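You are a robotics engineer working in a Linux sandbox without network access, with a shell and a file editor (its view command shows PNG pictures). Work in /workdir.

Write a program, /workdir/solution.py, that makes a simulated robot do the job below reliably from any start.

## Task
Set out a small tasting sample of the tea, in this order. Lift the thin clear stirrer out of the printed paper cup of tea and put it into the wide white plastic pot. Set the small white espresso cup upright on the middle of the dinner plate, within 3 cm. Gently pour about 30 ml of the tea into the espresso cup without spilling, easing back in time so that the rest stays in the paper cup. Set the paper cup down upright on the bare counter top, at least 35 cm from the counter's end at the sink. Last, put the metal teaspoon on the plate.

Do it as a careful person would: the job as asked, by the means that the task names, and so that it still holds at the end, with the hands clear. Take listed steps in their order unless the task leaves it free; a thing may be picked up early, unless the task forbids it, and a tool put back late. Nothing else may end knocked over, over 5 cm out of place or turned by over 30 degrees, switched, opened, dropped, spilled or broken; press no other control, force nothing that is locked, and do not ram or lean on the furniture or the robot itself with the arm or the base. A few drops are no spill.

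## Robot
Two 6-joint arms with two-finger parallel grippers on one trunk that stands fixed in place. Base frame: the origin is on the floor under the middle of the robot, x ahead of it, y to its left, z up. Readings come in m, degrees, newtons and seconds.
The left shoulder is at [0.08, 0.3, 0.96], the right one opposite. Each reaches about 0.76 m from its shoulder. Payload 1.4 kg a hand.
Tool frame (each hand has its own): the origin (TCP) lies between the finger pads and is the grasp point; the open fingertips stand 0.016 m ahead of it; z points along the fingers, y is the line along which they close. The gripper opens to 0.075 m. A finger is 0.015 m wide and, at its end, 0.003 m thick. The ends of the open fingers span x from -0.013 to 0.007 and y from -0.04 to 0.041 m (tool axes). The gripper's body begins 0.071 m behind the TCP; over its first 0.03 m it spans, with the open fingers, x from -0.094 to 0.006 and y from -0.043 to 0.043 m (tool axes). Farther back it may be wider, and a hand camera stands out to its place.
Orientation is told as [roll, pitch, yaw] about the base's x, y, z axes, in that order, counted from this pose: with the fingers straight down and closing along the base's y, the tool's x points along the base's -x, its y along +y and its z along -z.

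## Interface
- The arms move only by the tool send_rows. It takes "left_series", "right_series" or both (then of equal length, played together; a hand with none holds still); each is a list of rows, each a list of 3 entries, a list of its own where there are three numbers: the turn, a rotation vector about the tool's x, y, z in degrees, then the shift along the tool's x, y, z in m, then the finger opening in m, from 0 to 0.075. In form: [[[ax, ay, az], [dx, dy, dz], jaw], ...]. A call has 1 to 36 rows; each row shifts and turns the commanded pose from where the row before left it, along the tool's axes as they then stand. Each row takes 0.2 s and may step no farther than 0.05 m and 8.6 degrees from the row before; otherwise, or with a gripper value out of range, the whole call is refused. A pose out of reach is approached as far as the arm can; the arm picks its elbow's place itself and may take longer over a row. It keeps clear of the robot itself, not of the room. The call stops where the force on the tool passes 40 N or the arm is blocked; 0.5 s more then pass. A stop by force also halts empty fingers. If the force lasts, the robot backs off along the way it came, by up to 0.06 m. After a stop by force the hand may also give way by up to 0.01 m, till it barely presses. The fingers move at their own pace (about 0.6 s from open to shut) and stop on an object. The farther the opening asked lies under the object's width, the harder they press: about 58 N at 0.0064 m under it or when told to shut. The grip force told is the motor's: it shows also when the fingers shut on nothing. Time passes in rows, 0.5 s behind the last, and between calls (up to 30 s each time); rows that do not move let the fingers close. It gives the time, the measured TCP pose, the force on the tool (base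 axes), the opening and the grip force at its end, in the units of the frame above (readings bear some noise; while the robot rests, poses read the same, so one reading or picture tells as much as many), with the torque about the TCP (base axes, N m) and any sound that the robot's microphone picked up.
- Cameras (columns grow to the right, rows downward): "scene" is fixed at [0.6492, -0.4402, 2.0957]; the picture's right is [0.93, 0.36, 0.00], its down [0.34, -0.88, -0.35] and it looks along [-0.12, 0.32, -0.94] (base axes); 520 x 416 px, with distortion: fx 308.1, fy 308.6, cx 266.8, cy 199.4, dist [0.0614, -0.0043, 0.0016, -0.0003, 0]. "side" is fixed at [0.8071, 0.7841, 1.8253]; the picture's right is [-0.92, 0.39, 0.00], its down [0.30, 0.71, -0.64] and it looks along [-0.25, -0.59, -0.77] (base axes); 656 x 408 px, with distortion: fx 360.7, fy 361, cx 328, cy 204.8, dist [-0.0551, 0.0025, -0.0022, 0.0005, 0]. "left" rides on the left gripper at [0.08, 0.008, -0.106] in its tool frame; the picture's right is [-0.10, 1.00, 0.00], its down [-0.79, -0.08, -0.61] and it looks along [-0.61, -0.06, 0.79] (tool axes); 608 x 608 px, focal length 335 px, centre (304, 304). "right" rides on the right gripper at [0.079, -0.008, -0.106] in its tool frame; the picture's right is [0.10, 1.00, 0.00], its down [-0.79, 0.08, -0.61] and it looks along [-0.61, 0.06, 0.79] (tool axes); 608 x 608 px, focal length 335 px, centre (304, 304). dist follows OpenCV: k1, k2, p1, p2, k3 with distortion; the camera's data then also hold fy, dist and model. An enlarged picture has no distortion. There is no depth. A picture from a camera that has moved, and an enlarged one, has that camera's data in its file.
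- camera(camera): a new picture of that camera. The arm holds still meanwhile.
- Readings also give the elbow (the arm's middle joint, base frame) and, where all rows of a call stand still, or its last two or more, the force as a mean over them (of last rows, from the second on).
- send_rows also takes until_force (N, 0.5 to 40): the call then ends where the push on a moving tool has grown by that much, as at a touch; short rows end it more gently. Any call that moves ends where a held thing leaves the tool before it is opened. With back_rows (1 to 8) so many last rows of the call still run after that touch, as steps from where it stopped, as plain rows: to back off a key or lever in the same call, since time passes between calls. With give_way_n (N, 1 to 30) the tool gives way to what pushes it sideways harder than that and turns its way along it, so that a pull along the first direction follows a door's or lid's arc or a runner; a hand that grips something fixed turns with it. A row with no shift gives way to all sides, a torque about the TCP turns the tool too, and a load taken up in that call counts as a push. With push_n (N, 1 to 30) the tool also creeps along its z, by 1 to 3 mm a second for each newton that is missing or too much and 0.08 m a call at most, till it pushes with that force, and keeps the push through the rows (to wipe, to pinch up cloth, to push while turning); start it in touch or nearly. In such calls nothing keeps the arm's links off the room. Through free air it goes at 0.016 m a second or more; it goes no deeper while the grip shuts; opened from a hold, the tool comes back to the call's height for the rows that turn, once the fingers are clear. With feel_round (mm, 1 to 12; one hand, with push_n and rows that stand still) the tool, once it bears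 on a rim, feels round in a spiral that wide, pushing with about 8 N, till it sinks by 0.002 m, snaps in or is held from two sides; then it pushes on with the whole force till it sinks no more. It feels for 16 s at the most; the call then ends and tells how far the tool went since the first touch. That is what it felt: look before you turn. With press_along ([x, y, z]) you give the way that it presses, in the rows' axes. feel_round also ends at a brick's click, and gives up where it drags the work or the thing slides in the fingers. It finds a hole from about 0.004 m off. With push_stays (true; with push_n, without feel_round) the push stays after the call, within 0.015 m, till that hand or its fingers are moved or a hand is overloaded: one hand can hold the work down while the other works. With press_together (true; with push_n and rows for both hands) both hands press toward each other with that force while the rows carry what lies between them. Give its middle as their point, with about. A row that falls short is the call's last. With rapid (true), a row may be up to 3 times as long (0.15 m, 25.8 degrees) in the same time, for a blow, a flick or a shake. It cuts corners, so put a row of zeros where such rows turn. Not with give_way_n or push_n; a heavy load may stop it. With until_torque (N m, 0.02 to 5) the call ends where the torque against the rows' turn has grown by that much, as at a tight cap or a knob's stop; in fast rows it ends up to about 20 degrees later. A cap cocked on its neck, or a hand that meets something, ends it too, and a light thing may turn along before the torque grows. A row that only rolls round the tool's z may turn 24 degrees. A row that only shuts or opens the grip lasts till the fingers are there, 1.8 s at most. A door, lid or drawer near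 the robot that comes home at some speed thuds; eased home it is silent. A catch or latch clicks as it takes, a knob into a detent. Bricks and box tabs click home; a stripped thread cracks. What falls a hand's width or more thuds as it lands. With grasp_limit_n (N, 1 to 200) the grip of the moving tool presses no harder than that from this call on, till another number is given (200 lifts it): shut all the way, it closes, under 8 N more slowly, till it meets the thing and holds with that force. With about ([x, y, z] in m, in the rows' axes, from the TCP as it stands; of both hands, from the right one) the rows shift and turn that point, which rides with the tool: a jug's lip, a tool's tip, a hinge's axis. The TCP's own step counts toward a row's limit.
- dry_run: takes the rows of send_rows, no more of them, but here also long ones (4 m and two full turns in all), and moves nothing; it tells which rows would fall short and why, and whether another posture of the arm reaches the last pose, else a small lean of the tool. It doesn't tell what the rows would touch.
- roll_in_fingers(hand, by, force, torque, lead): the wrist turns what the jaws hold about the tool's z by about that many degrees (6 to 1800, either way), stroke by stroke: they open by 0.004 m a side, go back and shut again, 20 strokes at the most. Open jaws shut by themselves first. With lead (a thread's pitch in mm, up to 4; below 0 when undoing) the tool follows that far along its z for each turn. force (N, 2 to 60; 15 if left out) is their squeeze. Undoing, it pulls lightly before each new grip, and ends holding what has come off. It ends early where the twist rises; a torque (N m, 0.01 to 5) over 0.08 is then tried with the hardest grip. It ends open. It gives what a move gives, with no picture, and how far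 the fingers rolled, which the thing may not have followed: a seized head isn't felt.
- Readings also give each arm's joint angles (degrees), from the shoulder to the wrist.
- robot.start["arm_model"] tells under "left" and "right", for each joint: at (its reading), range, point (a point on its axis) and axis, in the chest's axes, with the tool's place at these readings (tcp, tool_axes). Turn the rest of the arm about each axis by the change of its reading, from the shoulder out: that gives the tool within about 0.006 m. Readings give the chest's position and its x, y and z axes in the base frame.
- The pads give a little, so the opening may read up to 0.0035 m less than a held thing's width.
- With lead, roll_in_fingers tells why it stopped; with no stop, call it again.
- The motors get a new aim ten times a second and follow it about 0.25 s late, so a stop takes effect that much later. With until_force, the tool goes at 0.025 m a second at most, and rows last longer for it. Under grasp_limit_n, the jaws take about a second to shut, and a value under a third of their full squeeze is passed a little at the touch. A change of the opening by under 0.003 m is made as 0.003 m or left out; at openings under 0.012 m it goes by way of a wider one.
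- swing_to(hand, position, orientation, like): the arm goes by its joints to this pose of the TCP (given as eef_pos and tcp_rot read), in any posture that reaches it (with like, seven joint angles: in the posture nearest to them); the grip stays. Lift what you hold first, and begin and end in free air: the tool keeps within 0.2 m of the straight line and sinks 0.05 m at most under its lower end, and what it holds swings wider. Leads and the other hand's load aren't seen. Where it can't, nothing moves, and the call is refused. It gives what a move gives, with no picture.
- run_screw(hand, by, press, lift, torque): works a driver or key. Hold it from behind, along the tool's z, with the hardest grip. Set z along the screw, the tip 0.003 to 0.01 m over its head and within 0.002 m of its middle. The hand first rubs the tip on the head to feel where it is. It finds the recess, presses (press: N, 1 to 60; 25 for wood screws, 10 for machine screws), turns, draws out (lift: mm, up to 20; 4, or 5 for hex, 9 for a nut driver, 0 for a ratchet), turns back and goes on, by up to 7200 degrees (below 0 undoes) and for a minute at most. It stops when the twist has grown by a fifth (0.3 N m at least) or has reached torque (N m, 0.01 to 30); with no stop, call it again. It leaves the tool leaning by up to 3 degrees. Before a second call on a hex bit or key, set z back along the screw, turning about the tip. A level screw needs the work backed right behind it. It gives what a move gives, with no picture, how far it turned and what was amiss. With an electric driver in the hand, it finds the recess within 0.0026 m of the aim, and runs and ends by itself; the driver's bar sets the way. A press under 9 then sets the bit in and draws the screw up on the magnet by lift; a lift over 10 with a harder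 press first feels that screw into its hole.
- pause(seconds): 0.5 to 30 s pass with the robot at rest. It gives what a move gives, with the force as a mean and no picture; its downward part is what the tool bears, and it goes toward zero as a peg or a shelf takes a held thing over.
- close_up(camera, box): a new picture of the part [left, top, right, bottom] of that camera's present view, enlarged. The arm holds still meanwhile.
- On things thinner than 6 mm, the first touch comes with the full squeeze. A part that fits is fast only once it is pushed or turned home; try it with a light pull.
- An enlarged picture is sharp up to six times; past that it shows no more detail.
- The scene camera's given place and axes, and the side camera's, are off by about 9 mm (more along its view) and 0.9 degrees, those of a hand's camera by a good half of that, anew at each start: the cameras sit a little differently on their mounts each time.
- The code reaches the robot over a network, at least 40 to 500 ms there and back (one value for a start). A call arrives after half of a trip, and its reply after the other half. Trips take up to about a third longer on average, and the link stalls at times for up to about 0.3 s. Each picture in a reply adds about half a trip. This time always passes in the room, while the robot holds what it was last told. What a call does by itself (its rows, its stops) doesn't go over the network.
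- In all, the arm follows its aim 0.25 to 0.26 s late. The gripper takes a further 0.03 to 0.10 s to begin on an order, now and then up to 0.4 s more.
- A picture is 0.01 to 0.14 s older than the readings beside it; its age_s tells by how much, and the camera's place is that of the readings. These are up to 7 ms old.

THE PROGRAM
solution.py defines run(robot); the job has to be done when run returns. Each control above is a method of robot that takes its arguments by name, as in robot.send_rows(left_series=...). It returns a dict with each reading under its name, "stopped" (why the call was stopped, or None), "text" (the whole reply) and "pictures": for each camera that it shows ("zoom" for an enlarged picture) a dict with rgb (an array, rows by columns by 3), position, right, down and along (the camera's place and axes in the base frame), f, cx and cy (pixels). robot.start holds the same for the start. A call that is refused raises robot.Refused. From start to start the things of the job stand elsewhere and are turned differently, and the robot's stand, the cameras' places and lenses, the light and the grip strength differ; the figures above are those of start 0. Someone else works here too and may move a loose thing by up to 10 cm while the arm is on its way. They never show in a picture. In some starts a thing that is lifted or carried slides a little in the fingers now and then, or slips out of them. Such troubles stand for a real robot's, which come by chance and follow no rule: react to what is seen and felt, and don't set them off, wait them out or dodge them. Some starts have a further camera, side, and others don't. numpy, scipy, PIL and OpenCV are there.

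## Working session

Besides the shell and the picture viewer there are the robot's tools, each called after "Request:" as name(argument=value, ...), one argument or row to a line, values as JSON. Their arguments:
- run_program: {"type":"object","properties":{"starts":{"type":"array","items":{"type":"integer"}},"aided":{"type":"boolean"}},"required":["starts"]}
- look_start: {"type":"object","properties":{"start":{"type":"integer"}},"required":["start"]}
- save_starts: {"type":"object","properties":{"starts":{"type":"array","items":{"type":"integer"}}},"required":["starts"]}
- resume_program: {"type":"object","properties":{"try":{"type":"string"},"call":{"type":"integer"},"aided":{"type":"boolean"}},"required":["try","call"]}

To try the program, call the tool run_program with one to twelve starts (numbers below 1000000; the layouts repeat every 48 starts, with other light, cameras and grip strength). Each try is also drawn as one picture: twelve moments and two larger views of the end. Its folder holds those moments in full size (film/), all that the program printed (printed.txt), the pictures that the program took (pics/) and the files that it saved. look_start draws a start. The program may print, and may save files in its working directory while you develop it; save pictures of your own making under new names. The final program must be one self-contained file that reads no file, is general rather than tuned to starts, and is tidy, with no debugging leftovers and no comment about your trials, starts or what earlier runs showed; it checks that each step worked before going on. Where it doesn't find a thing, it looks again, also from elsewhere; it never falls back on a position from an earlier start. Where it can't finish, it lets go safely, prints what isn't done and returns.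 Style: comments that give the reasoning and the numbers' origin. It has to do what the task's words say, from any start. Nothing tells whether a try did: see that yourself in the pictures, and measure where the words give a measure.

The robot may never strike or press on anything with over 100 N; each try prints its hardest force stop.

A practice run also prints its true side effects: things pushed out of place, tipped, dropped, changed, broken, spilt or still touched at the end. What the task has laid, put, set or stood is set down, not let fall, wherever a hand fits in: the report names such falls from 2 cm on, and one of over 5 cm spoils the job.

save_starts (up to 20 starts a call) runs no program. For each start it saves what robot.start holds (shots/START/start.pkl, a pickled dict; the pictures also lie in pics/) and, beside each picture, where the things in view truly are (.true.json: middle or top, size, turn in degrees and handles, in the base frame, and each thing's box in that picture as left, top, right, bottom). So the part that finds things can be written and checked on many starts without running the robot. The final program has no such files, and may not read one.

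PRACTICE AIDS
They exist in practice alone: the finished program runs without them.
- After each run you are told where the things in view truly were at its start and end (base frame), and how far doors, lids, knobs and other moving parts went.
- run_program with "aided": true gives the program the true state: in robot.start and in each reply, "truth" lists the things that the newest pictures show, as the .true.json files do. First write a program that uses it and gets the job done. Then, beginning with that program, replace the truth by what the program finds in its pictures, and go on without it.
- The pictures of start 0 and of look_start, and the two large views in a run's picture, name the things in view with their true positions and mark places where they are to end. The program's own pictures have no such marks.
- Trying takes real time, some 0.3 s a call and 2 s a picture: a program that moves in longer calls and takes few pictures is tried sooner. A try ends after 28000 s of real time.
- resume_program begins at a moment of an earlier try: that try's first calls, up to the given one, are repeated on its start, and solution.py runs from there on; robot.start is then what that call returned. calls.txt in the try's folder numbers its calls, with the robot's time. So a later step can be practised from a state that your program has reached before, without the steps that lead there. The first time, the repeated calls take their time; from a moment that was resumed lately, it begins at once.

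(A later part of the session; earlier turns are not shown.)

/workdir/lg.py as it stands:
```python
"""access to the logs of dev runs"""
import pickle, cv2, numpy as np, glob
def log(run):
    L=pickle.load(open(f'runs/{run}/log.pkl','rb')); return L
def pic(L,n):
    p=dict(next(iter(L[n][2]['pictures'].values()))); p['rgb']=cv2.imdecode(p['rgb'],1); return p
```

```bash
cd /workdir && cat src/d_survey.py src/z_debug.py; cat lipos.py
```

```text
# ---------------------------------------------------------------------------- the survey

def peaks(chart, thing, count):
    """The poses at which the thing's sign best fits a view from straight above."""
    field, parts = edge_field(chart, 1.0), thing.sign()
    level = COUNTER + parts[0][0][:, 2].mean()
    best, best_turn = np.full(field.shape[:2], -1.0), np.zeros(field.shape[:2])
    for angle in thing.turns:
        below_eye, score = rigid(about(2, angle), [*chart.eye[:2], COUNTER]), 1.0
        for part in parts:
            px, normal = pixel_normals(chart, placed(part, below_eye))
            px = (px - chart.centre).round().astype(int)
            half = np.abs(px).max()
            stencil = np.zeros((2 * half + 1, 2 * half + 1, 2), np.float32)
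            np.add.at(stencil, (px[:, 1] + half, px[:, 0] + half), doubled(normal) / len(px))
            match = sum(cv2.filter2D(field[..., k], -1, stencil[..., k], borderType=cv2.BORDER_CONSTANT) for k in (0, 1))
            score = score * np.maximum(match, 0) ** (1 / len(parts))
        best_turn[score > best] = angle
        best = np.maximum(best, score)
    found = []
    for _ in range(count):
        row, column = np.unravel_index(best.argmax(), best.shape)
        x, y, _ = chart.on_level(np.array([column, row]), level)
        found.append((best[row, column], rigid(about(2, best_turn[row, column]), [x, y, COUNTER])))
        cv2.circle(best, (int(column), int(row)), int(0.03 * chart.focal[0] / (chart.eye[2] - level)), -1.0, -1)
    return found


def from_above(views, low, high, pixel):
    """Merges pictures from one eye into a view straight down on a rectangle of the counter."""
    eye = views[0].eye
    x, y = np.meshgrid(np.arange(high[0], low[0], -pixel), np.arange(high[1], low[1], -pixel), indexing="ij")
    ground = np.dstack([x, y, np.full_like(x, COUNTER)])
    colour, weight = 0, 1e-9
    for view in views:
        px = view.project(ground)
        # Each picture fades out toward its border, so that no seam passes for an edge.
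        fade = np.clip(np.minimum(px, view.size - 1 - px).min(-1), 0, 30) * (sample(view.clear, px) + 1e-6)
        colour, weight = colour + sample(view.rgb, px) * fade[..., None], weight + fade
    chart = View({"rgb": (colour / weight[..., None]).astype(np.float32), "position": eye, "right": [0, -1, 0],
                  "down": [-1, 0, 0], "along": -UP, "f": (eye[2] - COUNTER) / pixel,
                  "cx": (high[1] - eye[1]) / pixel + 0.5, "cy": (high[0] - eye[0]) / pixel + 0.5})
    chart.clear = cv2.erode((weight > 0.5).astype(np.float32), np.ones((7, 7)))
    chart.ground = ground
    return chart


def counter_edges(chart, plate):
    """The x of the counter's front edge and the y of its end at the sink."""
    xs, ys = chart.ground[:, 0, 0], chart.ground[0, :, 1]
    # The end is the first dark gap to the right of the plate; a median along it passes over the things.
    rows = np.abs(xs - plate.place[0] + 0.08) < 0.2
    light = np.ma.median(np.ma.array(chart.lab[rows, :, 0], mask=chart.clear[rows] < 1), axis=0).filled(0)
    beside = ys < plate.place[1] - plate.radius - 0.01
    dark = beside & (light < 0.62 * np.median(light[beside][:40]))
    end = ys[dark.argmax() if dark.any() else -1]
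    # The front is the first long straight edge between the plate and the robot.
    columns = (ys > end + 0.03) & (ys < end + 0.75)
    crosswise = -edge_field(chart, 1.2)[:, columns, 0]
    crosswise = cv2.dilate(crosswise, np.ones((3, 1))).sum(1) / (chart.clear[:, columns].sum(1) + 20)
    line = (xs < plate.place[0] - plate.radius - 0.01) & (crosswise > 0.45)
    return xs[line.argmax() if line.any() else -1], end


def bare_room(chart, front, end):
    """For each point of the chart, the radius of plain steel-grey counter around it."""
    lab = cv2.GaussianBlur(chart.lab, (0, 0), 1.2)
    slope = np.sqrt(sum((cv2.Sobel(lab, -1, dx, 1 - dx, scale=1 / 8) ** 2).sum(2) for dx in (0, 1)))
    x, y = chart.ground[..., 0], chart.ground[..., 1]
    on_top = (x > front) & (y > end) & (chart.clear > 0)
    grey = np.median(lab[on_top & (x < front + 0.3) & (y < end + 0.7)], axis=0)
    # Stains and glare change by under 2 Lab units a pixel, the edges of things by more.
    plain = on_top & (slope < 2) & (np.linalg.norm((lab - grey)[..., 1:], axis=-1) < 10)
    room = cv2.distanceTransform(np.pad(plain, 1).astype(np.uint8), cv2.DIST_L2, 5)[1:-1, 1:-1] * (x[0, 0] - x[1, 0])
    # Plain patches on other things are cut off from the largest one, which is the counter.
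    _, patch = cv2.connectedComponents((room > 0.01).astype(np.uint8))
    return room * (patch == np.bincount(patch[patch > 0], minlength=2).argmax())


def tea_level(view, vessel):
    """Height of the tea's edge on the inner wall, or None if the vessel shows no tea."""
    levels = np.arange(vessel.floor + 0.001, vessel.height - 0.008, 0.0002)[:, None, None]
    out = heading(np.arange(0, 360, 3.0))
    edge = vessel.place + vessel.inside(levels) * out + levels * UP
    shows = vessel.shows(edge, view.eye) * sample(view.clear, view.project(edge))
    tea, wet, dry, wall = ((sample(view.lab, view.project(edge + side * out)) * shows[..., None]).sum(1)
                           / (shows.sum(1)[:, None] + 10) + 1e-6 for side in (-0.005, -0.0008, 0.0008, 0.002))
    # Shade darkens the wall too, but only tea is redder than it: by 0.25 or more in a / L, shade by 0.04.
    darkening = (dry - wet)[:, 0] * (tea[:, 1] / tea[:, 0] - wall[:, 1] / wall[:, 0] > 0.1)
    return levels[darkening.argmax()].item() if darkening.max() > 4 else None


def leaning_stirrer(view, vessel):
    """The likeliest pose of a stirrer with its foot on the vessel's floor and its shaft on the
    rim, and over how many millimetres the picture bears that out."""
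    field, lengths = edge_field(view, 0.8), np.arange(0.012, Stirrer.length + 0.012, 0.003)
    pixel = np.linalg.norm(vessel.place - view.eye) / view.focal[0]

    def weigh(lean, askew, back):
        foot = vessel.place + 0.006 * UP - (back * (vessel.inside(0.006) - 0.003))[:, None] * heading(lean + askew)
        axis = unit(vessel.place + vessel.height * UP + (vessel.inside(vessel.height) - 0.003) * heading(lean) - foot)
        points = foot[:, None] + lengths[:, None] * axis[:, None]
        px = view.project(points)
        step = (px[:, -1:] - px[:, :1]) / (len(lengths) - 1)
        normal = unit(step[..., ::-1] * [1, -1])
        # It looks 2 to 6 mm wide as it is twisted, and both its edges have to show. Past its top they have to end.
        weight = vessel.shows(points, view.eye) * np.where(lengths < Stirrer.length, 1, -0.5)
        evidence = -np.inf
        for half in np.array([0.0011, 0.0017, 0.0024, 0.0031]) / pixel:
            edges = np.minimum(*((sample(field, px + side * normal) * doubled(normal)).sum(-1) for side in (half, -half)))
            evidence = np.maximum(evidence, ((np.maximum(edges, 0) - 0.15) * weight).sum(1))
        evidence = evidence * np.linalg.norm(step[:, 0], axis=1) * pixel * 1000
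        slant = np.degrees(np.arccos(axis[:, 2]))
        # Mostly it slides right across; that settles what one picture leaves open.
        return evidence - 2 * (1 - back) - 2 * (askew / 30) ** 2, foot, bearing(axis), slant

    coarse = np.array(combinations(np.arange(0, 360, 1.5), np.arange(-48, 49, 4), [1, 0.6, 0.2, -0.3]))
    likely = coarse[:, np.argsort(-weigh(*coarse)[0])[:40]]
    nudges = np.array(combinations([-0.5, 0, 0.5], [-1.4, 0, 1.4], [-0.13, 0, 0.1]))
    evidence, foot, lean, slant = weigh(*(likely[:, :, None] + nudges[:, None]).reshape(3, -1))
    best = evidence.argmax()
    return rigid(about(2, lean[best]) @ about(1, slant[best]), foot[best]), evidence[best]


def handle_bearing(view, cup):
    """Which way the espresso cup's handle points."""
    angles = np.arange(0, 360, 2.0)
    handles = band(placed(cup.handle, rigid(about(2, angles), cup.place)), 0.0033, view.eye)
    rim = carry(cup.pose, circle(cup.radius, cup.height, 24)[0])
    return angles[agreement(view, edge_field(view.without(rim, rim=1), 0.8), handles).mean(1).argmax()]


class Overhead:
    """The scene camera. What it shows is the map; each arm finds its own place in that map."""

    def __init__(self, cell):
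        self.cell = cell
        self.lens = View(cell.robot.start["pictures"]["scene"])
        self.correction = None   # of its given place, once gauged

    def prepared(self, picture):
        view = View(picture) if self.correction is None else View(picture).moved(self.correction)
        for arm in self.cell.arms:
            for *middle, radius in arm.balls(arm.pose, arm.jaw, arm.grip):
                size = view.focal[0] * (radius + 0.004) / np.linalg.norm(middle - view.eye)
                cv2.circle(view.clear, view.project(np.array(middle)).round().astype(int).tolist(), int(size), 0, -1)
        return view

    def enlarge(self, middle, zoom):
        reply = self.cell.call("close_up", camera="scene", box=self.lens.box(middle, zoom))
        return self.prepared(reply["pictures"]["zoom"])

    def close_up(self, place, across=0.2):
        """The sharpest picture that shows this much around the place, down to the shapes' own 0.6 mm a pixel."""
        span = self.lens.focal[0] * max(across, 0.0006 * self.lens.size[1]) / np.linalg.norm(place - self.lens.eye)
        return self.enlarge(self.lens.project(place), min(6.0, self.lens.size[1] / span))

    def chart(self):
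        """All that the arms can reach, from one plain picture."""
        view = self.prepared(self.cell.call("camera", camera="scene")["pictures"]["scene"])
        return from_above([view], (0.15, -1.0), (1.0, 0.8), 0.0025)

    def fine_chart(self, low, high, pixel=0.0011):
        """A rectangle of the counter, pieced together from as many enlargements as it takes."""
        ground = np.stack(combinations(*np.linspace(low, high, 25).T, [COUNTER]), 1)
        px = self.lens.project(ground)
        px = px[((px > 0) & (px < self.lens.size)).all(1)]
        zoom = np.clip((self.lens.eye[2] - COUNTER) / self.lens.focal[0] / pixel, 1, 6)
        counts = np.ceil(np.ptp(px, axis=0) / (0.9 * self.lens.size / zoom))
        cell_size = np.ptp(px, axis=0) / counts + 1e-6
        tiles = np.unique((px - px.min(0)) // cell_size, axis=0)
        return from_above([self.enlarge(px.min(0) + (t + 0.5) * cell_size, zoom) for t in tiles], low, high, pixel)

    def gauge(self, plate, guess):
        """The camera's given height is off by up to 3 cm; the size of the plate, if it is at the guess, tells."""
        view = self.close_up(guess[:3, 3], 0.3)
        points, along = plate.edges(view.eye, guess)
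        ray = (guess[:3, 3] - view.eye) / (guess[:3, 3] - view.eye)[2]
        moves = np.array([[1, 0, 0], [0, 1, 0], ray])
        tries = np.stack(combinations(*[np.arange(-8, 9) * 0.0015] * 2, np.arange(-5, 6) * 0.01), 1)
        start = tries[edge_match(view, edge_field(view, 1.2), (points, along), tries @ moves).argmax()]
        x, found, *_ = fit(view, lambda x: (points + x @ moves, along), start, [0.01, 0.01, 0.03], (3, 2, 2))
        if found.mean() > 0.7:
            self.correction = rigid(place=-x[2] * ray)


import pickle, time, traceback
np.set_printoptions(suppress=True, linewidth=200)
_call = Cell.call
LOG = []
LEADS = []
T0 = time.time()
def call(s, name, **kw):
    r = _call(s, name, **kw)
    tag = getattr(s, 'stage', 'start')
    LOG.append((name, {k: v for k, v in kw.items() if 'series' not in k}, {k: v for k, v in r.items() if k != 'text'} if name != 'send_rows' else {'text': r['text']}, {k: v for k, v in s.readings.items() if k not in ('pictures', 'text')}, tag))
    if name == 'send_rows':
        h = 'right' if 'right_series' in kw else 'left'; a = s.arms[h == 'left']
        out('%d t=%.1f' % (len(LOG) - 1, r['time_s']), h[0], len(kw[h + '_series']), a.pose[:3, 3].round(4), r[h + '_tcp_rot'], 'F', r[h + '_contact_force'], 'w', r[h + '_gripper_width'], r[h + '_gripper_force'],
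            *[l for l in r['text'].split('\n') if l and not l.startswith(('left_', 'right_', 'chest', 'time')) and 'joints allow' not in l], r['stopped'] or '')
    return r
LINES = []
def out(*a): LINES.append(' '.join(map(str, a)))
def both(*a): out(*a); _print(*a)
_print = print
print = both
def note(s, kind, arm, view, outline, thing, share, T):
    n = len(LOG) - 1
    if view is not None and outline is not None:
        im = view.rgb[:, :, ::-1].astype(np.uint8).copy(); im[view.clear < .5] //= 2
        for u in view.project(outline[0]): cv2.circle(im, (int(u[0] * 16), int(u[1] * 16)), 12, (0, 255, 0), -1, cv2.LINE_AA, 4)
        cv2.imwrite('dbg_%03d_%s_%s.jpg' % (n, kind, thing.name.split()[0]), im)
    if kind == 'film':
        v = view.moved(arm.pose); out('  %d film' % n, *np.r_[v.eye, v.axes.ravel(), s.espresso.place, tilt_of(arm.pose @ arm.grip)].round(4))
    elif kind == 'lead':
        J = arm.inverse(share[1])[0]; now = arm.inverse(arm.reading())[0]
        LEADS.append((n, arm.side, getattr(arm.load, 'name', None), share[0], J, arm.inverse(arm.command)[0], now))
        LINES[-1] += ' miss %s' % ((arm.reading() - share[1][-1])[:3, 3] * 1000).round()
    elif kind == 'sight':
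        out('  %d sight' % n, thing.name, 'ok' if share[0] else 'FAIL', {t.name.split()[0]: round(float(v), 2) for t, v in share[1].items()}, 'z %.1f' % np.linalg.norm(share[2][:6]), 'change', ((T[:3, 3] - arm.pose[:3, 3]) * 1000).round(1), np.degrees(rotvec_of(T[:3, :3] @ arm.pose[:3, :3].T)).round(1), 'off', ((T[:3, 3] - arm.reading()[:3, 3]) * 1000).round())
    elif kind == 'grip': out('  %d grip' % n, thing.name, round(share, 2), (T[:3, 3] * 1000).round(1), np.degrees(rotvec_of(T[:3, :3])).round(1))
    elif kind in ('examine', 'peak'):
        out('  %d' % n, kind, thing.name, round(float(share), 2), T[:3, 3].round(4), bearing(T[:3, 0]).round())
        if kind == 'peak' and thing.name == 'teaspoon': cv2.imwrite('chart_%03d.png' % n, view.rgb[:, :, ::-1].astype(np.uint8))
    elif kind == 'stirrer': out('  %d stirrer in' % n, thing.name, round(float(share), 2), 'lean', bearing(T[:3, 2]).round(), tilt_of(T).round())
    elif kind == 'plan':
        if T is not None: out('  plan', thing.name, arm.side, round(share, 2), 'az', bearing(T[:3, 2]).round(), 'pitch', (tilt_of(T) - 90).round())
    elif kind == 'map': dump(s, 'state_%03d.pkl' % len(LOG)); out('  map tea', s.tea and round(s.tea, 1), 'sample', round(s.sample, 1), 'handle', s.espresso.pose is not None and bearing(s.espresso.pose[:3, 0]).round(), 'front/end %.3f %.3f' % (s.front, s.end), 'real %.0f' % (time.time() - T0))
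    else: out('  %d ' % n + kind, np.round(share, 4 if kind == 'level' else 2))
def dump(s, name):
    keep = s.robot, s.steps, s.readings
    s.robot = s.steps = None; s.readings = {k: v for k, v in s.readings.items() if k != 'pictures'}
    labs = [(t.view, t.view.lab, t.view.clear) for t in (s.plate, s.pot, s.cup, s.espresso, s.spoon) if t.view is not None]
    for v, _, c in labs: v.lab, v.clear = None, np.packbits(c > .5, axis=1)
    pickle.dump(s, open(name, 'wb')); s.robot, s.steps, s.readings = keep
    for v, l, c in labs: v.lab, v.clear = l, c
import sys, types
if __name__ != 'solution':
    _m = sys.modules['solution'] = types.ModuleType('solution')
    for _n, _c in list(globals().items()):
        if isinstance(_c, type) and _c.__module__ == __name__: _c.__module__ = 'solution'; setattr(_m, _n, _c)
class Unp(pickle.Unpickler):
    def find_class(s, m, n): return globals()[n] if n in globals() and not m.startswith(('numpy', 'builtins', 'collections')) else super().find_class(m, n)
def restore(robot, name):
    import types
    old = Unp(open(name, 'rb')).load(); old.robot = robot
    for v in {id(t.view): t.view for t in (old.plate, old.pot, old.cup, old.espresso, old.spoon) if t.view is not None}.values():
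        v.clear = np.unpackbits(v.clear, axis=1)[:, :v.rgb.shape[1]].astype(np.float32)
        v.lab = cv2.GaussianBlur(cv2.cvtColor(v.rgb.astype(np.float32) / 255, cv2.COLOR_RGB2Lab), (0, 0), 0.8)
    d = dict(old.__dict__); init = Cell.__init__; Cell.__init__ = lambda *a: None
    Job.__init__(old, robot); Cell.__init__ = init; d.pop('steps'); old.__dict__.update(d)
    return old
Cell.call, Cell.note = call, note
_run = run
def run(robot):
    try: _run(robot)
    except Exception: both(traceback.format_exc())
    finally:
        open('trace.txt', 'w').write('\n'.join(LINES) + '\n')
        for e in LOG:
            for p in e[2].get('pictures', {}).values(): p['rgb'] = cv2.imencode('.png', p['rgb'])[1]
        pickle.dump(LOG, open('log.pkl', 'wb')); pickle.dump(LEADS, open('leads.pkl', 'wb'))
"""where the lip and the wall were against the espresso cup in the film frames"""
import sys,re,glob,numpy as np, solution as S, fake
from lg import *
for run in sys.argv[1:]:
    L=log(run); txt=open(f'runs/{run}/trace.txt').read()
    fr=[(int(m[1]),np.array(m[2].split(),float)) for m in re.finditer(r'(\d+) film (.*)',txt)]
    tw=float(re.search(r'pour \[(.*)\]',txt)[1].split()[3])
    states=sorted(glob.glob(f'runs/{run}/state_*.pkl'))
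    for k,(n,v) in enumerate(fr):
        if k%3 not in (0,2): continue
        if k%3==0:
            j=S.Unp(open(next(s for s in states if int(s[-7:-4])>n),'rb')).load(); arm=j.holder(j.cup)
        j.readings=L[n][3]
        view=S.View(pic(L,n)).moved(np.linalg.inv(arm.reading())).moved(arm.mount)
        T=S.rigid(v[3:12].reshape(3,3).T,v[:3])@np.linalg.inv(S.rigid(view.axes.T,view.eye))
        C=T@arm.grip; E=v[12:15]+j.espresso.height*S.UP
        rim=S.carry(C,S.circle(j.cup.radius,j.cup.height,360)[0]); lip=rim[rim[:,2].argmin()]-E
        ring=S.circle(j.espresso.radius,0,120)[0]+E
        loc=S.carry(np.linalg.inv(C),ring); wall=(np.hypot(loc[:,0],loc[:,1])-j.cup.inside(loc[:,2])-j.cup.inset).min()
        B=np.vstack([*S.both_fingers(S.FINGER_BALLS,arm.told('gripper_width')),S.BODY_BALLS]); P=S.carry(T,B[:,:3])
        fing=(np.linalg.norm(P[:,None]-ring,axis=-1)-B[:,3:]).min()
        print(run if k==0 else ' '*len(run),n,'tilt %.1f past %.1f side %.1f height %.1f wall gap %.1f finger gap %.1f'%(v[-1],1e3*lip@S.heading(tw),1e3*lip@S.heading(tw+90),1e3*lip[2],1e3*wall,1e3*fing))
```

```bash
cd /workdir && python lipos.py $(ls runs | grep ^022) 2>&1 | awk '{print}' | head -80
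```

```text
022_start10 99 tilt 60.8 past 13.0 side 2.5 height 32.0 wall gap 13.6 finger gap 10.6
            103 tilt 47.0 past 12.7 side -1.2 height 38.5 wall gap 6.1 finger gap 7.3
            118 tilt 65.5 past 11.9 side 1.6 height 24.5 wall gap 10.9 finger gap 7.3
            122 tilt 50.0 past 12.4 side -0.3 height 38.4 wall gap 9.1 finger gap 8.4
022_start16 103 tilt 60.6 past 14.2 side 0.5 height 31.6 wall gap 12.5 finger gap 11.9
            107 tilt 47.1 past 12.3 side -2.7 height 41.3 wall gap 8.7 finger gap 11.4
            122 tilt 65.5 past 13.4 side 2.3 height 23.9 wall gap 9.9 finger gap 9.1
            126 tilt 49.6 past 11.9 side -1.8 height 41.8 wall gap 11.8 finger gap 13.8
022_start18 97 tilt 61.5 past 13.4 side 0.8 height 25.5 wall gap 7.9 finger gap 7.5
            101 tilt 47.2 past 14.6 side -0.2 height 44.6 wall gap 10.0 finger gap 16.1
            116 tilt 63.7 past 12.8 side -0.5 height 22.9 wall gap 7.5 finger gap 7.6
            120 tilt 52.0 past 14.6 side 0.5 height 39.1 wall gap 10.6 finger gap 14.1
022_start19 102 tilt 61.4 past 13.4 side 0.3 height 29.0 wall gap 11.1 finger gap 9.9
            106 tilt 47.5 past 12.0 side -0.6 height 41.6 wall gap 9.5 finger gap 13.4
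            121 tilt 65.3 past 12.6 side 0.1 height 19.8 wall gap 6.0 finger gap 3.9
            125 tilt 51.7 past 12.4 side -0.2 height 42.7 wall gap 14.5 finger gap 16.8
022_start24 100 tilt 60.7 past 13.8 side 0.5 height 27.1 wall gap 8.5 finger gap 8.8
            104 tilt 46.5 past 13.4 side -0.0 height 49.0 wall gap 13.6 finger gap 19.6
            119 tilt 62.7 past 13.3 side 1.2 height 27.3 wall gap 10.7 finger gap 10.9
            123 tilt 52.6 past 13.7 side 0.1 height 40.3 wall gap 12.7 finger gap 15.2
022_start25 102 tilt 61.5 past 12.2 side -0.6 height 20.8 wall gap 3.9 finger gap 1.2
            106 tilt 47.1 past 12.7 side 0.0 height 51.7 wall gap 16.9 finger gap 17.3
            121 tilt 63.8 past 11.8 side -0.6 height 20.8 wall gap 6.0 finger gap 2.1
            125 tilt 52.2 past 12.3 side -0.7 height 43.0 wall gap 15.3 finger gap 12.4
022_start26 101 tilt 61.1 past 13.4 side 0.3 height 27.4 wall gap 9.3 finger gap 9.9
            105 tilt 46.8 past 14.8 side -0.8 height 48.0 wall gap 12.3 finger gap 19.6
            120 tilt 63.6 past 15.0 side -1.3 height 29.7 wall gap 13.2 finger gap 13.7
            124 tilt 51.4 past 14.7 side -1.3 height 42.1 wall gap 12.5 finger gap 16.7
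022_start27 96 tilt 61.4 past 13.3 side -0.4 height 26.1 wall gap 8.5 finger gap 7.1
            100 tilt 46.9 past 11.1 side -0.5 height 45.4 wall gap 12.5 finger gap 16.3
            115 tilt 65.1 past 11.7 side -0.8 height 19.6 wall gap 5.9 finger gap 3.8
            119 tilt 51.2 past 10.6 side -0.1 height 44.6 wall gap 16.6 finger gap 17.8
022_start32 103 tilt 61.1 past 11.8 side -1.7 height 24.1 wall gap 6.9 finger gap 5.4
            107 tilt 47.2 past 12.7 side -1.3 height 47.4 wall gap 13.5 finger gap 19.0
            122 tilt 65.3 past 12.0 side -2.0 height 17.1 wall gap 3.6 finger gap 1.8
            126 tilt 52.1 past 12.0 side -1.5 height 40.5 wall gap 13.3 finger gap 14.1
022_start5 116 tilt 61.2 past 12.9 side -0.7 height 27.8 wall gap 10.0 finger gap 9.1
           120 tilt 47.2 past 14.6 side 0.9 height 49.6 wall gap 14.2 finger gap 20.5
           135 tilt 64.5 past 13.6 side -1.3 height 21.5 wall gap 6.7 finger gap 5.3
           139 tilt 52.1 past 14.8 side 0.2 height 45.2 wall gap 15.9 finger gap 19.3
022_start6 101 tilt 61.5 past 11.8 side 0.5 height 25.0 wall gap 8.0 finger gap 6.2
           105 tilt 47.2 past 12.8 side 0.1 height 48.4 wall gap 14.3 finger gap 18.6
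           120 tilt 64.8 past 12.1 side 0.8 height 19.0 wall gap 5.0 finger gap 3.6
           124 tilt 51.8 past 13.1 side -0.6 height 40.5 wall gap 12.4 finger gap 13.9
022_start8 98 tilt 61.1 past 12.4 side 0.4 height 21.3 wall gap 4.0 finger gap 1.5
           102 tilt 47.1 past 11.4 side -0.7 height 46.0 wall gap 13.0 finger gap 16.9
           117 tilt 65.5 past 12.3 side -0.0 height 22.8 wall gap 9.1 finger gap 5.3
           121 tilt 51.0 past 11.9 side -0.9 height 43.8 wall gap 15.0 finger gap 16.0
```

```bash
cd /workdir && for r in runs/022_start{10,19,24,26}; do echo == $r; awk '/ pour \[/{p=1} /plan teaspoon/{p=0} p' $r/trace.txt | grep -v "examine\|stirrer in" | cut -c1-210 | head -42; done
```

```text
== runs/022_start10
  92 pour [ 70.95  57.36  65.48 285.   -65.     0.76  26.11 656.06   3.92]
93 t=128.7 r 23 [ 0.6874 -0.1763  0.9433] [1.0, -61.3, -9.9] F [-8.5, -4.0, -1.8] w 0.0572 12.4  miss [-0.  1.  1.]
  94 grip paper cup 0.8 [-1.5 -0.3 -2.1] [-0.1  2.1  0.8]
  94 sight dinner plate ok {'dinner': 0.89, 'espresso': 0.79} z 1.2 change [-0.2  2.9 -2.4] [0.1 0.  0.2] off [  7. -36.  -5.]
95 t=134.0 r 19 [ 0.7012 -0.2246  0.9632] [49.5, -28.3, -46.4] F [-8.0, -0.6, -2.5] w 0.0572 11.6  miss [-1.  0.  1.]
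  96 grip paper cup 0.88 [-0.1  0.9  0.6] [-0.1 -0.   0.2]
  96 sight dinner plate ok {'dinner': 0.99, 'espresso': 0.87} z 0.8 change [ 0.2 -2.2 -0.9] [-0.2 -0.  -0.1] off [  5. -38.  -4.]
97 t=135.9 r 5 [ 0.7025 -0.2261  0.95  ] [51.8, -24.8, -47.6] F [4.9, 0.7, 0.3] w 0.0572 12.0  miss [ 1. -0.  0.]
98 t=138.7 r 11 [ 0.705  -0.2274  0.9555] [56.8, -17.6, -49.0] F [-0.4, -0.2, 1.0] w 0.0572 12.1  miss [3. 0. 6.]
  98 tilt [16.5  -0.6  61.15 60.82]
  99 film 0.569 -0.2156 0.9943 0.2072 0.6001 0.7726 0.0686 -0.7968 0.6003 0.9759 -0.0713 -0.2063 0.7157 -0.2638 0.855 60.8177
  101 film 0.569 -0.2158 0.9941 0.2076 0.6 0.7726 0.0687 -0.7968 0.6003 0.9758 -0.0716 -0.2067 0.7157 -0.2638 0.855 60.8182
102 t=143.8 r 9 [ 0.6992 -0.227   0.9497] [47.8, -28.8, -45.5] F [-1.8, -0.6, -3.5] w 0.0572 11.9  miss [-2. -1. -7.]
  103 film 0.5629 -0.2078 0.9811 0.1869 0.7682 0.6122 0.0535 -0.6303 0.7745 0.9809 -0.1121 -0.1589 0.7157 -0.2638 0.855 47.0448
104 t=147.4 r 15 [ 0.6878 -0.1777  0.9433] [-1.2, -63.8, -8.3] F [-6.8, -2.5, 0.2] w 0.0572 11.6  miss [-0.  0.  3.]
105 t=151.6 r 17 [ 0.5534 -0.3763  0.9528] [-0.6, -63.9, -28.4] F [-5.6, 0.5, -0.7] w 0.0572 12.3  miss [-0.  2. -0.]
  107 lookout [  1.1    0.55  -0.2    1.13  48.43 -98.75]
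108 t=159.3 l 31 [ 0.5483 -0.2031  1.1433] [71.5, 9.3, -138.6] F [-8.5, 11.1, -5.8] w 0.0749 0.1  miss [-1. -2. 13.]
  109 sight dinner plate ok {'dinner': 0.85, 'plastic': 0.83, 'espresso': 0.82} z 2.4 change [  6.2   2.1 -27.5] [ 4.6  2.2 -0.1] off [ 14. -34. -25.]
111 t=167.6 l 32 [0.1725 0.6098 1.0848] [-0.7, -30.9, 71.8] F [2.3, 4.9, 4.0] w 0.0749 0.0  miss [-0. -0.  5.]
  111 level [ 0.0148 12.3095  0.    ]
  111 overhead level 12.31
  map tea 70.9 sample 12.3 handle -16.0 front/end 0.325 -0.735 real 589
  111 pour [ 70.95  60.63  65.48 285.   -65.     0.72  33.23 656.06   3.65]
112 t=171.7 r 17 [ 0.6874 -0.1756  0.9429] [-0.3, -63.6, -8.3] F [-14.1, -4.6, -2.1] w 0.0572 11.4  miss [-1.  2.  3.]
  113 grip paper cup 0.86 [-0.6 -0.9  0.7] [ 0.1  0.  -0. ]
  113 sight dinner plate ok {'dinner': 0.89, 'espresso': 0.82} z 0.7 change [-0.5  2.8  0.5] [ 0.1 -0.1  0.1] off [  8. -35.  -5.]
114 t=176.8 r 21 [ 0.6996 -0.2253  0.9647] [51.2, -25.4, -47.2] F [-8.1, 1.4, -2.1] w 0.0572 12.2  miss [-1. -0.  3.]
  115 grip paper cup 0.85 [ 0.5  1.4 -1. ] [-0.1 -0.2  0. ]
  115 sight dinner plate ok {'dinner': 0.96, 'espresso': 0.83} z 0.7 change [-0.4 -2.1 -0.7] [-0.1  0.1 -0.1] off [  6. -37.  -4.]
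116 t=178.9 r 6 [ 0.7024 -0.2252  0.9511] [54.0, -21.5, -48.0] F [-5.8, 0.7, 0.3] w 0.0572 11.7  miss [1. 1. 2.]
117 t=181.8 r 12 [ 0.7036 -0.2277  0.9517] [58.3, -12.9, -49.2] F [-5.1, 1.2, 0.6] w 0.0572 11.6  miss [2. 1. 2.]
  117 tilt [30.   -0.   65.48 65.51]
  118 film 0.5696 -0.2194 0.9957 0.2335 0.5394 0.809 0.0888 -0.8404 0.5347 0.9683 -0.0529 -0.2442 0.7156 -0.2635 0.855 65.5058
  120 film 0.5697 -0.2195 0.9956 0.2336 0.5393 0.8091 0.0885 -0.8404 0.5347 0.9683 -0.0532 -0.2441 0.7156 -0.2635 0.855 65.5062
121 t=187.2 r 10 [ 0.7006 -0.2262  0.9518] [50.3, -26.4, -46.6] F [-3.9, -0.7, -2.6] w 0.0572 11.6  miss [-0. -0. -4.]
  122 film 0.5642 -0.209 0.9843 0.1871 0.7348 0.652 0.0546 -0.6704 0.7399 0.9807 -0.1028 -0.1656 0.7156 -0.2635 0.855 50.0208
123 t=191.0 r 16 [ 0.688  -0.1778  0.9446] [-1.1, -63.5, -8.2] F [0.2, -0.6, 0.7] w 0.0572 11.6  miss [-0.  0.  4.]
124 t=195.2 r 17 [ 0.5541 -0.3774  0.9551] [-0.8, -63.6, -28.2] F [-7.7, 0.4, -1.3] w 0.0572 11.4  miss [0. 1. 0.]
  126 lookout [  1.08   0.55  -0.2    1.13  48.41 -97.28]
127 t=203.0 l 32 [ 0.5463 -0.202   1.142 ] [76.5, 8.0, -138.1] F [0.9, -2.7, 1.0] w 0.0749 0.1  miss [-3. -1. 12.]
  128 sight dinner plate ok {'dinner': 0.99, 'plastic': 0.83, 'espresso': 0.87} z 0.7 change [ 1.1 -1.  -1.3] [ 0.   0.2 -0.1] off [ 15. -36. -27.]
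== runs/022_start19
  95 pour [ 70.06  57.6   65.73 270.   -70.     0.99  23.51 676.18   1.56]
96 t=164.3 l 27 [0.7267 0.319  0.9451] [3.9, -64.9, -22.2] F [-10.1, -1.2, -2.4] w 0.0575 10.5  miss [-1.  0. -1.]
  97 grip paper cup 0.86 [-4.8  0.   0.2] [-0.1  4.8  0.6]
  97 sight dinner plate ok {'dinner': 0.81, 'espresso': 0.75} z 0.8 change [ 0.2 -1.2  1. ] [ 0.3 -0.2 -0.1] off [ -5. -10.  -4.]
98 t=170.1 l 19 [0.7256 0.2675 0.9648] [57.8, -32.2, -66.8] F [0.1, 0.0, 0.2] w 0.0575 10.8  miss [-1. -1.  1.]
  99 grip paper cup 0.89 [-0.3 -0.1  0.3] [-0.1  0.6  0.1]
  99 sight dinner plate ok {'dinner': 0.84, 'espresso': 0.68} z 0.9 change [-1.3 -1.2 -0.6] [-0.2  0.1  0. ] off [ -7. -10.  -5.]
100 t=172.3 l 5 [0.7245 0.2672 0.946 ] [59.1, -28.5, -67.6] F [-9.5, 2.3, -0.2] w 0.0575 10.7  miss [-1. -1. -6.]
101 t=175.2 l 11 [0.7264 0.2648 0.9549] [63.5, -20.8, -69.4] F [-6.8, 2.2, 0.3] w 0.0575 10.3  miss [ 0. -1.  3.]
  101 tilt [16.5  -0.6  61.38 61.39]
  102 film 0.6083 0.3292 0.9817 0.3599 0.3777 0.8531 -0.3165 -0.8108 0.4924 0.8777 -0.4472 -0.1721 0.734 0.2281 0.855 61.3942
  104 film 0.6084 0.3291 0.9816 0.36 0.3775 0.8531 -0.3166 -0.8108 0.4924 0.8776 -0.4474 -0.1722 0.734 0.2281 0.855 61.3944
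105 t=181.0 l 9 [0.7253 0.2685 0.9552] [57.1, -33.4, -67.1] F [-0.1, 0.2, -2.6] w 0.0575 10.4  miss [-1. -0. -3.]
  106 film 0.6081 0.3381 0.9675 0.3756 0.5672 0.7329 -0.3117 -0.6675 0.6763 0.8728 -0.4824 -0.074 0.734 0.2281 0.855 47.5305
107 t=185.2 l 16 [0.7247 0.3207 0.9415] [2.7, -70.8, -21.3] F [-8.3, -1.5, 0.9] w 0.0575 10.5  miss [-1.  1. -0.]
108 t=187.9 l 9 [0.7118 0.438  0.9581] [3.3, -71.7, -11.5] F [0.5, -0.1, 1.8] w 0.0575 10.4  miss [1. 2. 7.]
  110 lookout [  1.3    0.54   0.15   1.13  44.95 -97.64]
111 t=195.7 r 30 [0.5413 0.1536 1.144 ] [-69.5, 8.3, 137.0] F [1.4, 0.5, 0.3] w 0.075 0.1  miss [-1.  3. 14.]
  112 sight dinner plate ok {'dinner': 0.99, 'espresso': 0.84} z 0.9 change [-1.8 -0.9 -2.1] [-0.2  0.2  0. ] off [-18.  -5.   9.]
114 t=203.4 r 31 [ 0.174  -0.6088  1.0842] [0.0, -24.6, -70.6] F [1.1, -3.9, 0.8] w 0.075 0.1  miss [1. 1. 4.]
  114 level [ 0.0176 16.4855  0.    ]
  114 overhead level 15.24
  map tea 70.1 sample 16.5 handle -166.0 front/end 0.353 -0.257 real 652
  114 pour [ 70.06  61.98  65.73 270.   -70.     0.73  38.87 676.18   3.11]
115 t=206.1 l 9 [0.7275 0.316  0.9436] [3.6, -71.2, -22.7] F [0.7, 0.0, 1.7] w 0.0575 10.4  miss [ 0. -4.  2.]
  116 grip paper cup 0.89 [ 0.  -0.3 -0.2] [-0.   0.2  0.2]
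  116 sight dinner plate ok {'dinner': 0.81, 'espresso': 0.76} z 0.7 change [1.7 0.2 1. ] [ 0.  -0.1  0.1] off [ -5. -11.  -4.]
117 t=211.5 l 21 [0.7279 0.2672 0.9669] [60.3, -29.2, -68.7] F [-3.1, 1.4, -0.3] w 0.0575 10.5  miss [ 0. -1.  4.]
  118 grip paper cup 0.88 [-0.1  0.3  0.1] [-0.   0.1 -0.1]
  118 sight dinner plate ok {'dinner': 0.82, 'espresso': 0.68} z 0.6 change [-0.4  0.4 -0.9] [-0.1  0.1  0. ] off [ -7. -10.  -5.]
119 t=213.9 l 6 [0.726  0.2675 0.947 ] [61.1, -25.0, -69.3] F [-1.5, 0.3, 1.8] w 0.0575 10.1  miss [-1. -0. -5.]
120 t=216.8 l 11 [0.7273 0.2649 0.9492] [64.2, -17.1, -69.9] F [-3.7, 0.0, 0.2] w 0.0575 10.7  miss [-0. -1. -3.]
  120 tilt [30.   -0.41 65.32 65.29]
  121 film 0.6097 0.3276 0.981 0.3705 0.3225 0.8711 -0.3124 -0.8398 0.4438 0.8747 -0.4366 -0.2104 0.7355 0.2284 0.855 65.2873
  123 film 0.6097 0.3274 0.9809 0.3705 0.3224 0.8711 -0.3126 -0.8398 0.4437 0.8746 -0.4367 -0.2105 0.7355 0.2284 0.855 65.2875
124 t=222.6 l 9 [0.7278 0.2681 0.9598] [59.8, -30.0, -68.8] F [5.9, -1.6, -0.8] w 0.0574 10.5  miss [ 0. -0.  2.]
  125 film 0.6109 0.3371 0.975 0.3657 0.5157 0.7747 -0.3231 -0.7103 0.6253 0.8728 -0.4791 -0.093 0.7355 0.2284 0.855 51.728
126 t=227.1 l 17 [0.7256 0.3202 0.9425] [2.1, -71.1, -20.7] F [-5.0, -0.2, -0.2] w 0.0574 10.0  miss [-2.  0.  1.]
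127 t=229.7 l 9 [0.7115 0.4391 0.9602] [2.2, -72.1, -10.7] F [2.3, 1.2, 2.3] w 0.0574 11.0  miss [-1.  4.  8.]
  129 lookout [  1.28   0.54   0.15   1.13  45.08 -97.67]
130 t=237.5 r 30 [0.541  0.152  1.1381] [-69.4, 8.2, 137.0] F [-5.7, -7.4, -4.1] w 0.075 0.0  miss [-1.  1.  8.]
  131 sight dinner plate ok {'dinner': 0.98, 'espresso': 0.83} z 0.5 change [-1.5 -0.4 -0.4] [-0.  -0.   0.1] off [-19.  -6.   9.]
== runs/022_start24
  93 pour [ 71.39  57.24  65.35  82.5   55.     0.51  38.91 595.12   0.94]
94 t=124.2 r 15 [ 0.6386 -0.3612  0.9468] [-2.1, -59.8, 28.1] F [1.6, -0.3, 2.3] w 0.0576 14.8  miss [-0.  1.  4.]
  95 grip paper cup 0.64 [ 0.1 -0.5  0. ] [ 0.2 -0.6 -0.3]
  95 sight dinner plate ok {'dinner': 0.86, 'espresso': 0.69} z 1.1 change [ 0.8 -2.4 -1.6] [-0.1  0.1 -0.3] off [-7. -7. -3.]
96 t=129.6 r 19 [ 0.6446 -0.309   0.9663] [-41.4, -21.7, 54.4] F [-6.5, -1.2, -2.0] w 0.0576 14.5  miss [-1.  1.  2.]
  97 grip paper cup 0.62 [-0.  -0.1 -0.4] [-0.  -0.1  0. ]
  97 sight dinner plate ok {'dinner': 0.89, 'espresso': 0.83} z 0.6 change [-0.4  1.6 -1. ] [0.  0.1 0.1] off [-8. -7. -4.]
98 t=132.4 r 6 [ 0.6456 -0.3095  0.9531] [-44.0, -17.6, 55.0] F [-6.7, -2.2, -2.1] w 0.0576 14.0  miss [-0.  0.  1.]
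99 t=135.2 r 11 [ 0.6456 -0.3062  0.9524] [-47.5, -10.4, 55.9] F [-6.5, -1.7, -0.8] w 0.0576 14.3  miss [-0.  2.  1.]
  99 tilt [16.5  -0.6  61.03 60.66]
  100 film 0.5462 -0.3434 1.0133 -0.5695 0.3874 -0.7251 -0.0195 0.8754 0.4831 0.8218 0.2892 -0.491 0.6549 -0.2713 0.855 60.6625
  102 film 0.5463 -0.3433 1.0133 -0.5694 0.3872 -0.7252 -0.0199 0.8754 0.483 0.8219 0.2894 -0.4908 0.6549 -0.2713 0.855 60.6628
103 t=140.4 r 9 [ 0.6463 -0.3087  0.9618] [-41.5, -23.2, 54.5] F [7.7, 0.7, 0.2] w 0.0576 14.1  miss [1. 1. 3.]
  104 film 0.5448 -0.359 1.0074 -0.5403 0.552 -0.6351 -0.046 0.7342 0.6774 0.8404 0.3952 -0.3712 0.6549 -0.2713 0.855 46.5386
105 t=144.1 r 15 [ 0.6385 -0.3609  0.9443] [-1.2, -59.2, 27.3] F [-4.0, 2.1, -0.5] w 0.0576 14.4  miss [-0.  0.  2.]
106 t=146.4 r 8 [ 0.6191 -0.4616  0.9591] [-1.8, -59.7, 17.6] F [0.8, -0.8, 2.5] w 0.0576 14.8  miss [-0. -1.  5.]
  108 lookout [  0.99   0.52  -0.23   1.09  48.93 -98.22]
109 t=154.3 l 32 [ 0.5183 -0.2285  1.1018] [71.1, 9.0, -142.3] F [-4.0, 5.1, -1.8] w 0.075 0.1  miss [-2. -2. 12.]
  110 sight dinner plate ok {'dinner': 0.98, 'plastic': 0.31, 'espresso': 0.67} z 1.5 change [ -3.7   4.2 -10.5] [-0.2  3.3 -0.3] off [-9. -5. -4.]
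112 t=162.4 l 32 [0.1745 0.6102 1.0851] [3.0, -28.0, 67.0] F [2.3, 3.8, 1.7] w 0.075 0.1  miss [ 2. -0.  5.]
  112 level [ 0.0208 21.9323  0.    ]
  112 overhead level 20.86
  map tea 71.4 sample 21.9 handle -174.0 front/end 0.305 -0.705 real 573
  112 pour [ 71.39  63.09  65.35  82.5   55.     0.51  38.86 595.11   0.97]
113 t=164.6 r 7 [ 0.6385 -0.3591  0.9442] [-1.6, -59.3, 28.2] F [-0.9, 0.6, -0.7] w 0.0576 13.9  miss [-0.  2.  2.]
  114 grip paper cup 0.72 [-0.1  0.2  0.7] [ 0.  -0.  -0.1]
  114 sight dinner plate ok {'dinner': 0.83, 'espresso': 0.7} z 0.6 change [ 1.  -2.1  0.3] [ 0.  -0.  -0.2] off [-7. -7. -4.]
115 t=169.9 r 22 [ 0.6453 -0.3081  0.9676] [-44.8, -16.5, 55.5] F [-3.8, -1.4, -2.0] w 0.0576 14.4  miss [-0.  1.  4.]
  116 grip paper cup 0.65 [-0.1 -0.5 -0.5] [-0.1 -0.1  0.1]
  116 sight dinner plate ok {'dinner': 0.85, 'espresso': 0.84} z 0.6 change [-1.   1.8 -0.4] [0.  0.  0.1] off [-7. -7. -4.]
117 t=172.8 r 6 [ 0.6474 -0.3068  0.9517] [-46.8, -12.7, 55.7] F [-13.1, -3.1, -2.8] w 0.0576 14.4  miss [2. 2. 0.]
118 t=174.8 r 7 [ 0.645  -0.306   0.9544] [-48.6, -8.5, 55.9] F [-6.3, -2.4, -0.9] w 0.0576 14.3  miss [-1.  1.  3.]
  118 tilt [30.   -2.65 62.7  62.65]
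  119 film 0.5455 -0.3411 1.0168 -0.5703 0.3627 -0.737 -0.013 0.8931 0.4498 0.8213 0.266 -0.5045 0.655 -0.2712 0.855 62.6541
  121 film 0.5455 -0.3404 1.017 -0.5702 0.3625 -0.7372 -0.0146 0.8928 0.4503 0.8214 0.2675 -0.5038 0.655 -0.2712 0.855 62.6517
122 t=179.6 r 7 [ 0.6459 -0.3077  0.9585] [-44.0, -17.4, 55.2] F [9.5, 1.3, 1.2] w 0.0576 13.8  miss [1. 2. 1.]
  123 film 0.5452 -0.3525 1.012 -0.5537 0.4862 -0.6761 -0.0257 0.8015 0.5973 0.8324 0.3481 -0.4314 0.655 -0.2712 0.855 52.6016
124 t=183.7 r 17 [ 0.6384 -0.361   0.9461] [-1.6, -59.4, 28.0] F [-0.3, 0.0, 1.7] w 0.0576 13.9  miss [-0.  0.  4.]
125 t=185.8 r 7 [ 0.6188 -0.4607  0.958 ] [-1.6, -59.3, 17.6] F [-2.9, 1.0, -2.5] w 0.0576 14.2  miss [-0. -0.  2.]
  127 lookout [ 1.    0.57 -0.11  1.13 48.36 95.99]
128 t=192.7 l 28 [ 0.5734 -0.114   1.1427] [-73.0, 6.8, 54.8] F [-1.2, 0.1, 0.4] w 0.075 0.0  miss [-1. -0. 13.]
  129 sight dinner plate ok {'dinner': 0.98, 'espresso': 0.84} z 2.0 change [4.3 2.5 3.9] [-0.5 -0.4  0.4] off [-7. -3.  5.]
== runs/022_start26
  94 pour [ 70.5   57.48  65.6   75.    55.     0.49  39.28 590.77   2.32]
95 t=147.7 r 13 [ 0.6258 -0.4121  0.9436] [3.4, -60.9, 17.8] F [0.7, -1.4, 1.3] w 0.0573 12.3  miss [2. 1. 2.]
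  96 grip paper cup 0.74 [ 0.2  0.2 -0.2] [ 0.1  0.2 -0.1]
  96 sight dinner plate ok {'dinner': 0.88, 'espresso': 0.72} z 1.2 change [ 1.2 -3.9  0.8] [-0.1 -0.3 -0.3] off [ 2. -7.  0.]
97 t=152.9 r 20 [ 0.6385 -0.3628  0.9664] [-39.0, -23.3, 48.4] F [-8.3, -0.8, -1.6] w 0.0573 13.3  miss [1. 1. 2.]
  98 grip paper cup 0.66 [ 0.8 -0.4 -0.1] [ 0.1 -0.2 -0.2]
  98 sight dinner plate ok {'dinner': 0.94, 'espresso': 0.81} z 0.7 change [-0.2  2.3 -0.6] [0.1 0.1 0.2] off [-0. -4.  4.]
99 t=155.8 r 5 [ 0.6383 -0.3619  0.9559] [-40.9, -19.3, 49.2] F [-4.9, -0.4, -0.8] w 0.0573 13.0  miss [-0.  1.  4.]
100 t=158.7 r 11 [ 0.6388 -0.3593  0.9534] [-44.6, -11.5, 50.2] F [-6.2, -1.1, -1.5] w 0.0573 12.8  miss [-0.  1.  1.]
  100 tilt [16.5  -0.6  61.26 61.12]
  101 film 0.5156 -0.394 1.0177 -0.5207 0.4558 -0.7219 0.065 0.8642 0.4989 0.8513 0.2129 -0.4796 0.6526 -0.3258 0.855 61.1198
  103 film 0.5157 -0.3938 1.0177 -0.5207 0.4555 -0.722 0.0647 0.8643 0.4988 0.8513 0.2131 -0.4795 0.6526 -0.3258 0.855 61.1197
104 t=164.6 r 9 [ 0.6401 -0.3606  0.9614] [-38.6, -24.6, 48.3] F [7.1, -0.4, 0.1] w 0.0573 12.8  miss [2. 2. 2.]
  105 film 0.5132 -0.4084 1.0069 -0.4728 0.6162 -0.6298 0.0196 0.722 0.6916 0.881 0.3146 -0.3535 0.6526 -0.3258 0.855 46.8299
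106 t=168.7 r 15 [ 0.6253 -0.4133  0.945 ] [4.3, -60.6, 16.8] F [0.0, -0.8, 0.5] w 0.0573 12.2  miss [ 0. -0.  2.]
107 t=170.9 r 7 [ 0.5983 -0.509   0.9614] [5.0, -60.9, 6.1] F [2.8, -1.6, -1.4] w 0.0573 12.7  miss [1. 1. 6.]
  109 lookout [  1.16   0.47  -0.22   1.17  48.25 -98.45]
110 t=179.3 l 32 [ 0.468  -0.2147  1.1809] [71.4, 9.0, -145.7] F [2.1, -3.0, 2.8] w 0.0751 0.1  miss [-2.  2. 11.]
  111 sight dinner plate ok {'dinner': 0.99, 'plastic': 0.63, 'espresso': 0.8} z 2.1 change [  6.9  -5.6 -19.3] [ 1.6  1.9 -1. ] off [  4.  -8. -16.]
113 t=187.9 l 32 [0.1735 0.6107 1.0856] [0.8, -28.5, 69.6] F [2.1, 3.4, 2.1] w 0.0751 0.0  miss [0. 0. 6.]
  113 level [ 0.0184 17.7787  0.    ]
  113 overhead level 16.8
  map tea 70.5 sample 17.8 handle 160.0 front/end 0.313 -0.705 real 638
  113 pour [ 70.5   62.21  65.6   75.    55.     0.49  39.04 590.78   2.31]
114 t=190.1 r 7 [ 0.6245 -0.4109  0.9451] [4.3, -61.2, 17.2] F [-4.8, 2.1, 0.1] w 0.0573 12.0  miss [-0.  2.  2.]
  115 grip paper cup 0.82 [-1.3  0.2  0.2] [-0.   0.2  0.1]
  115 sight dinner plate ok {'dinner': 0.87, 'espresso': 0.74} z 0.7 change [-0.4 -2.2  0.4] [-0.  -0.2 -0. ] off [ 3. -7.  0.]
116 t=195.5 r 21 [ 0.6394 -0.3621  0.9671] [-41.4, -19.0, 49.0] F [-7.2, -0.7, -2.1] w 0.0573 13.0  miss [2. 1. 4.]
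  117 grip paper cup 0.71 [ 1.2 -0.  -0.2] [-0.  -0.4  0. ]
  117 sight dinner plate ok {'dinner': 0.94, 'espresso': 0.84} z 0.7 change [-0.5  2.1 -0.3] [0.  0.1 0.2] off [-0. -4.  4.]
118 t=198.2 r 6 [ 0.6403 -0.3603  0.9561] [-43.5, -14.8, 49.6] F [-7.8, -0.7, -1.6] w 0.0573 12.7  miss [2. 2. 4.]
119 t=200.7 r 9 [ 0.6411 -0.3578  0.9579] [-46.5, -9.3, 50.0] F [-3.7, -1.0, -0.7] w 0.0573 13.1  miss [2. 2. 6.]
  119 tilt [30.   -1.42 64.18 63.56]
  120 film 0.5179 -0.3884 1.024 -0.5192 0.4241 -0.742 0.0702 0.8865 0.4575 0.8518 0.1854 -0.4901 0.6526 -0.3258 0.855 63.5575
  122 film 0.5179 -0.3883 1.0239 -0.5195 0.4238 -0.742 0.07 0.8866 0.4574 0.8516 0.1856 -0.4903 0.6526 -0.3258 0.855 63.5574
123 t=206.4 r 8 [ 0.6403 -0.3607  0.9595] [-40.8, -20.2, 48.4] F [-1.6, 0.4, -2.8] w 0.0573 12.4  miss [2. 2. 1.]
  124 film 0.5143 -0.4035 1.0121 -0.4826 0.5692 -0.6657 0.0404 0.7738 0.6323 0.8749 0.2783 -0.3962 0.6526 -0.3258 0.855 51.3557
125 t=210.8 r 17 [ 0.6254 -0.4128  0.9457] [4.9, -60.6, 16.0] F [0.1, 0.6, 1.1] w 0.0573 12.7  miss [1. 0. 3.]
126 t=213.2 r 7 [ 0.5973 -0.5099  0.9597] [4.4, -61.0, 6.6] F [0.3, -0.2, -2.9] w 0.0573 12.8  miss [ 0. -1.  4.]
  128 lookout [ 1.11  0.55 -0.14  1.17 48.25 98.05]
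129 t=220.8 l 28 [ 0.5554 -0.1406  1.1828] [-73.9, 8.6, 52.0] F [-2.9, 3.9, -2.0] w 0.0751 0.0  miss [ 1. -2. 13.]
  130 sight dinner plate ok {'dinner': 0.99, 'espresso': 0.76} z 1.2 change [2.6 2.8 2.9] [-0.2 -0.2  0.3] off [  6.  -4. -11.]
```

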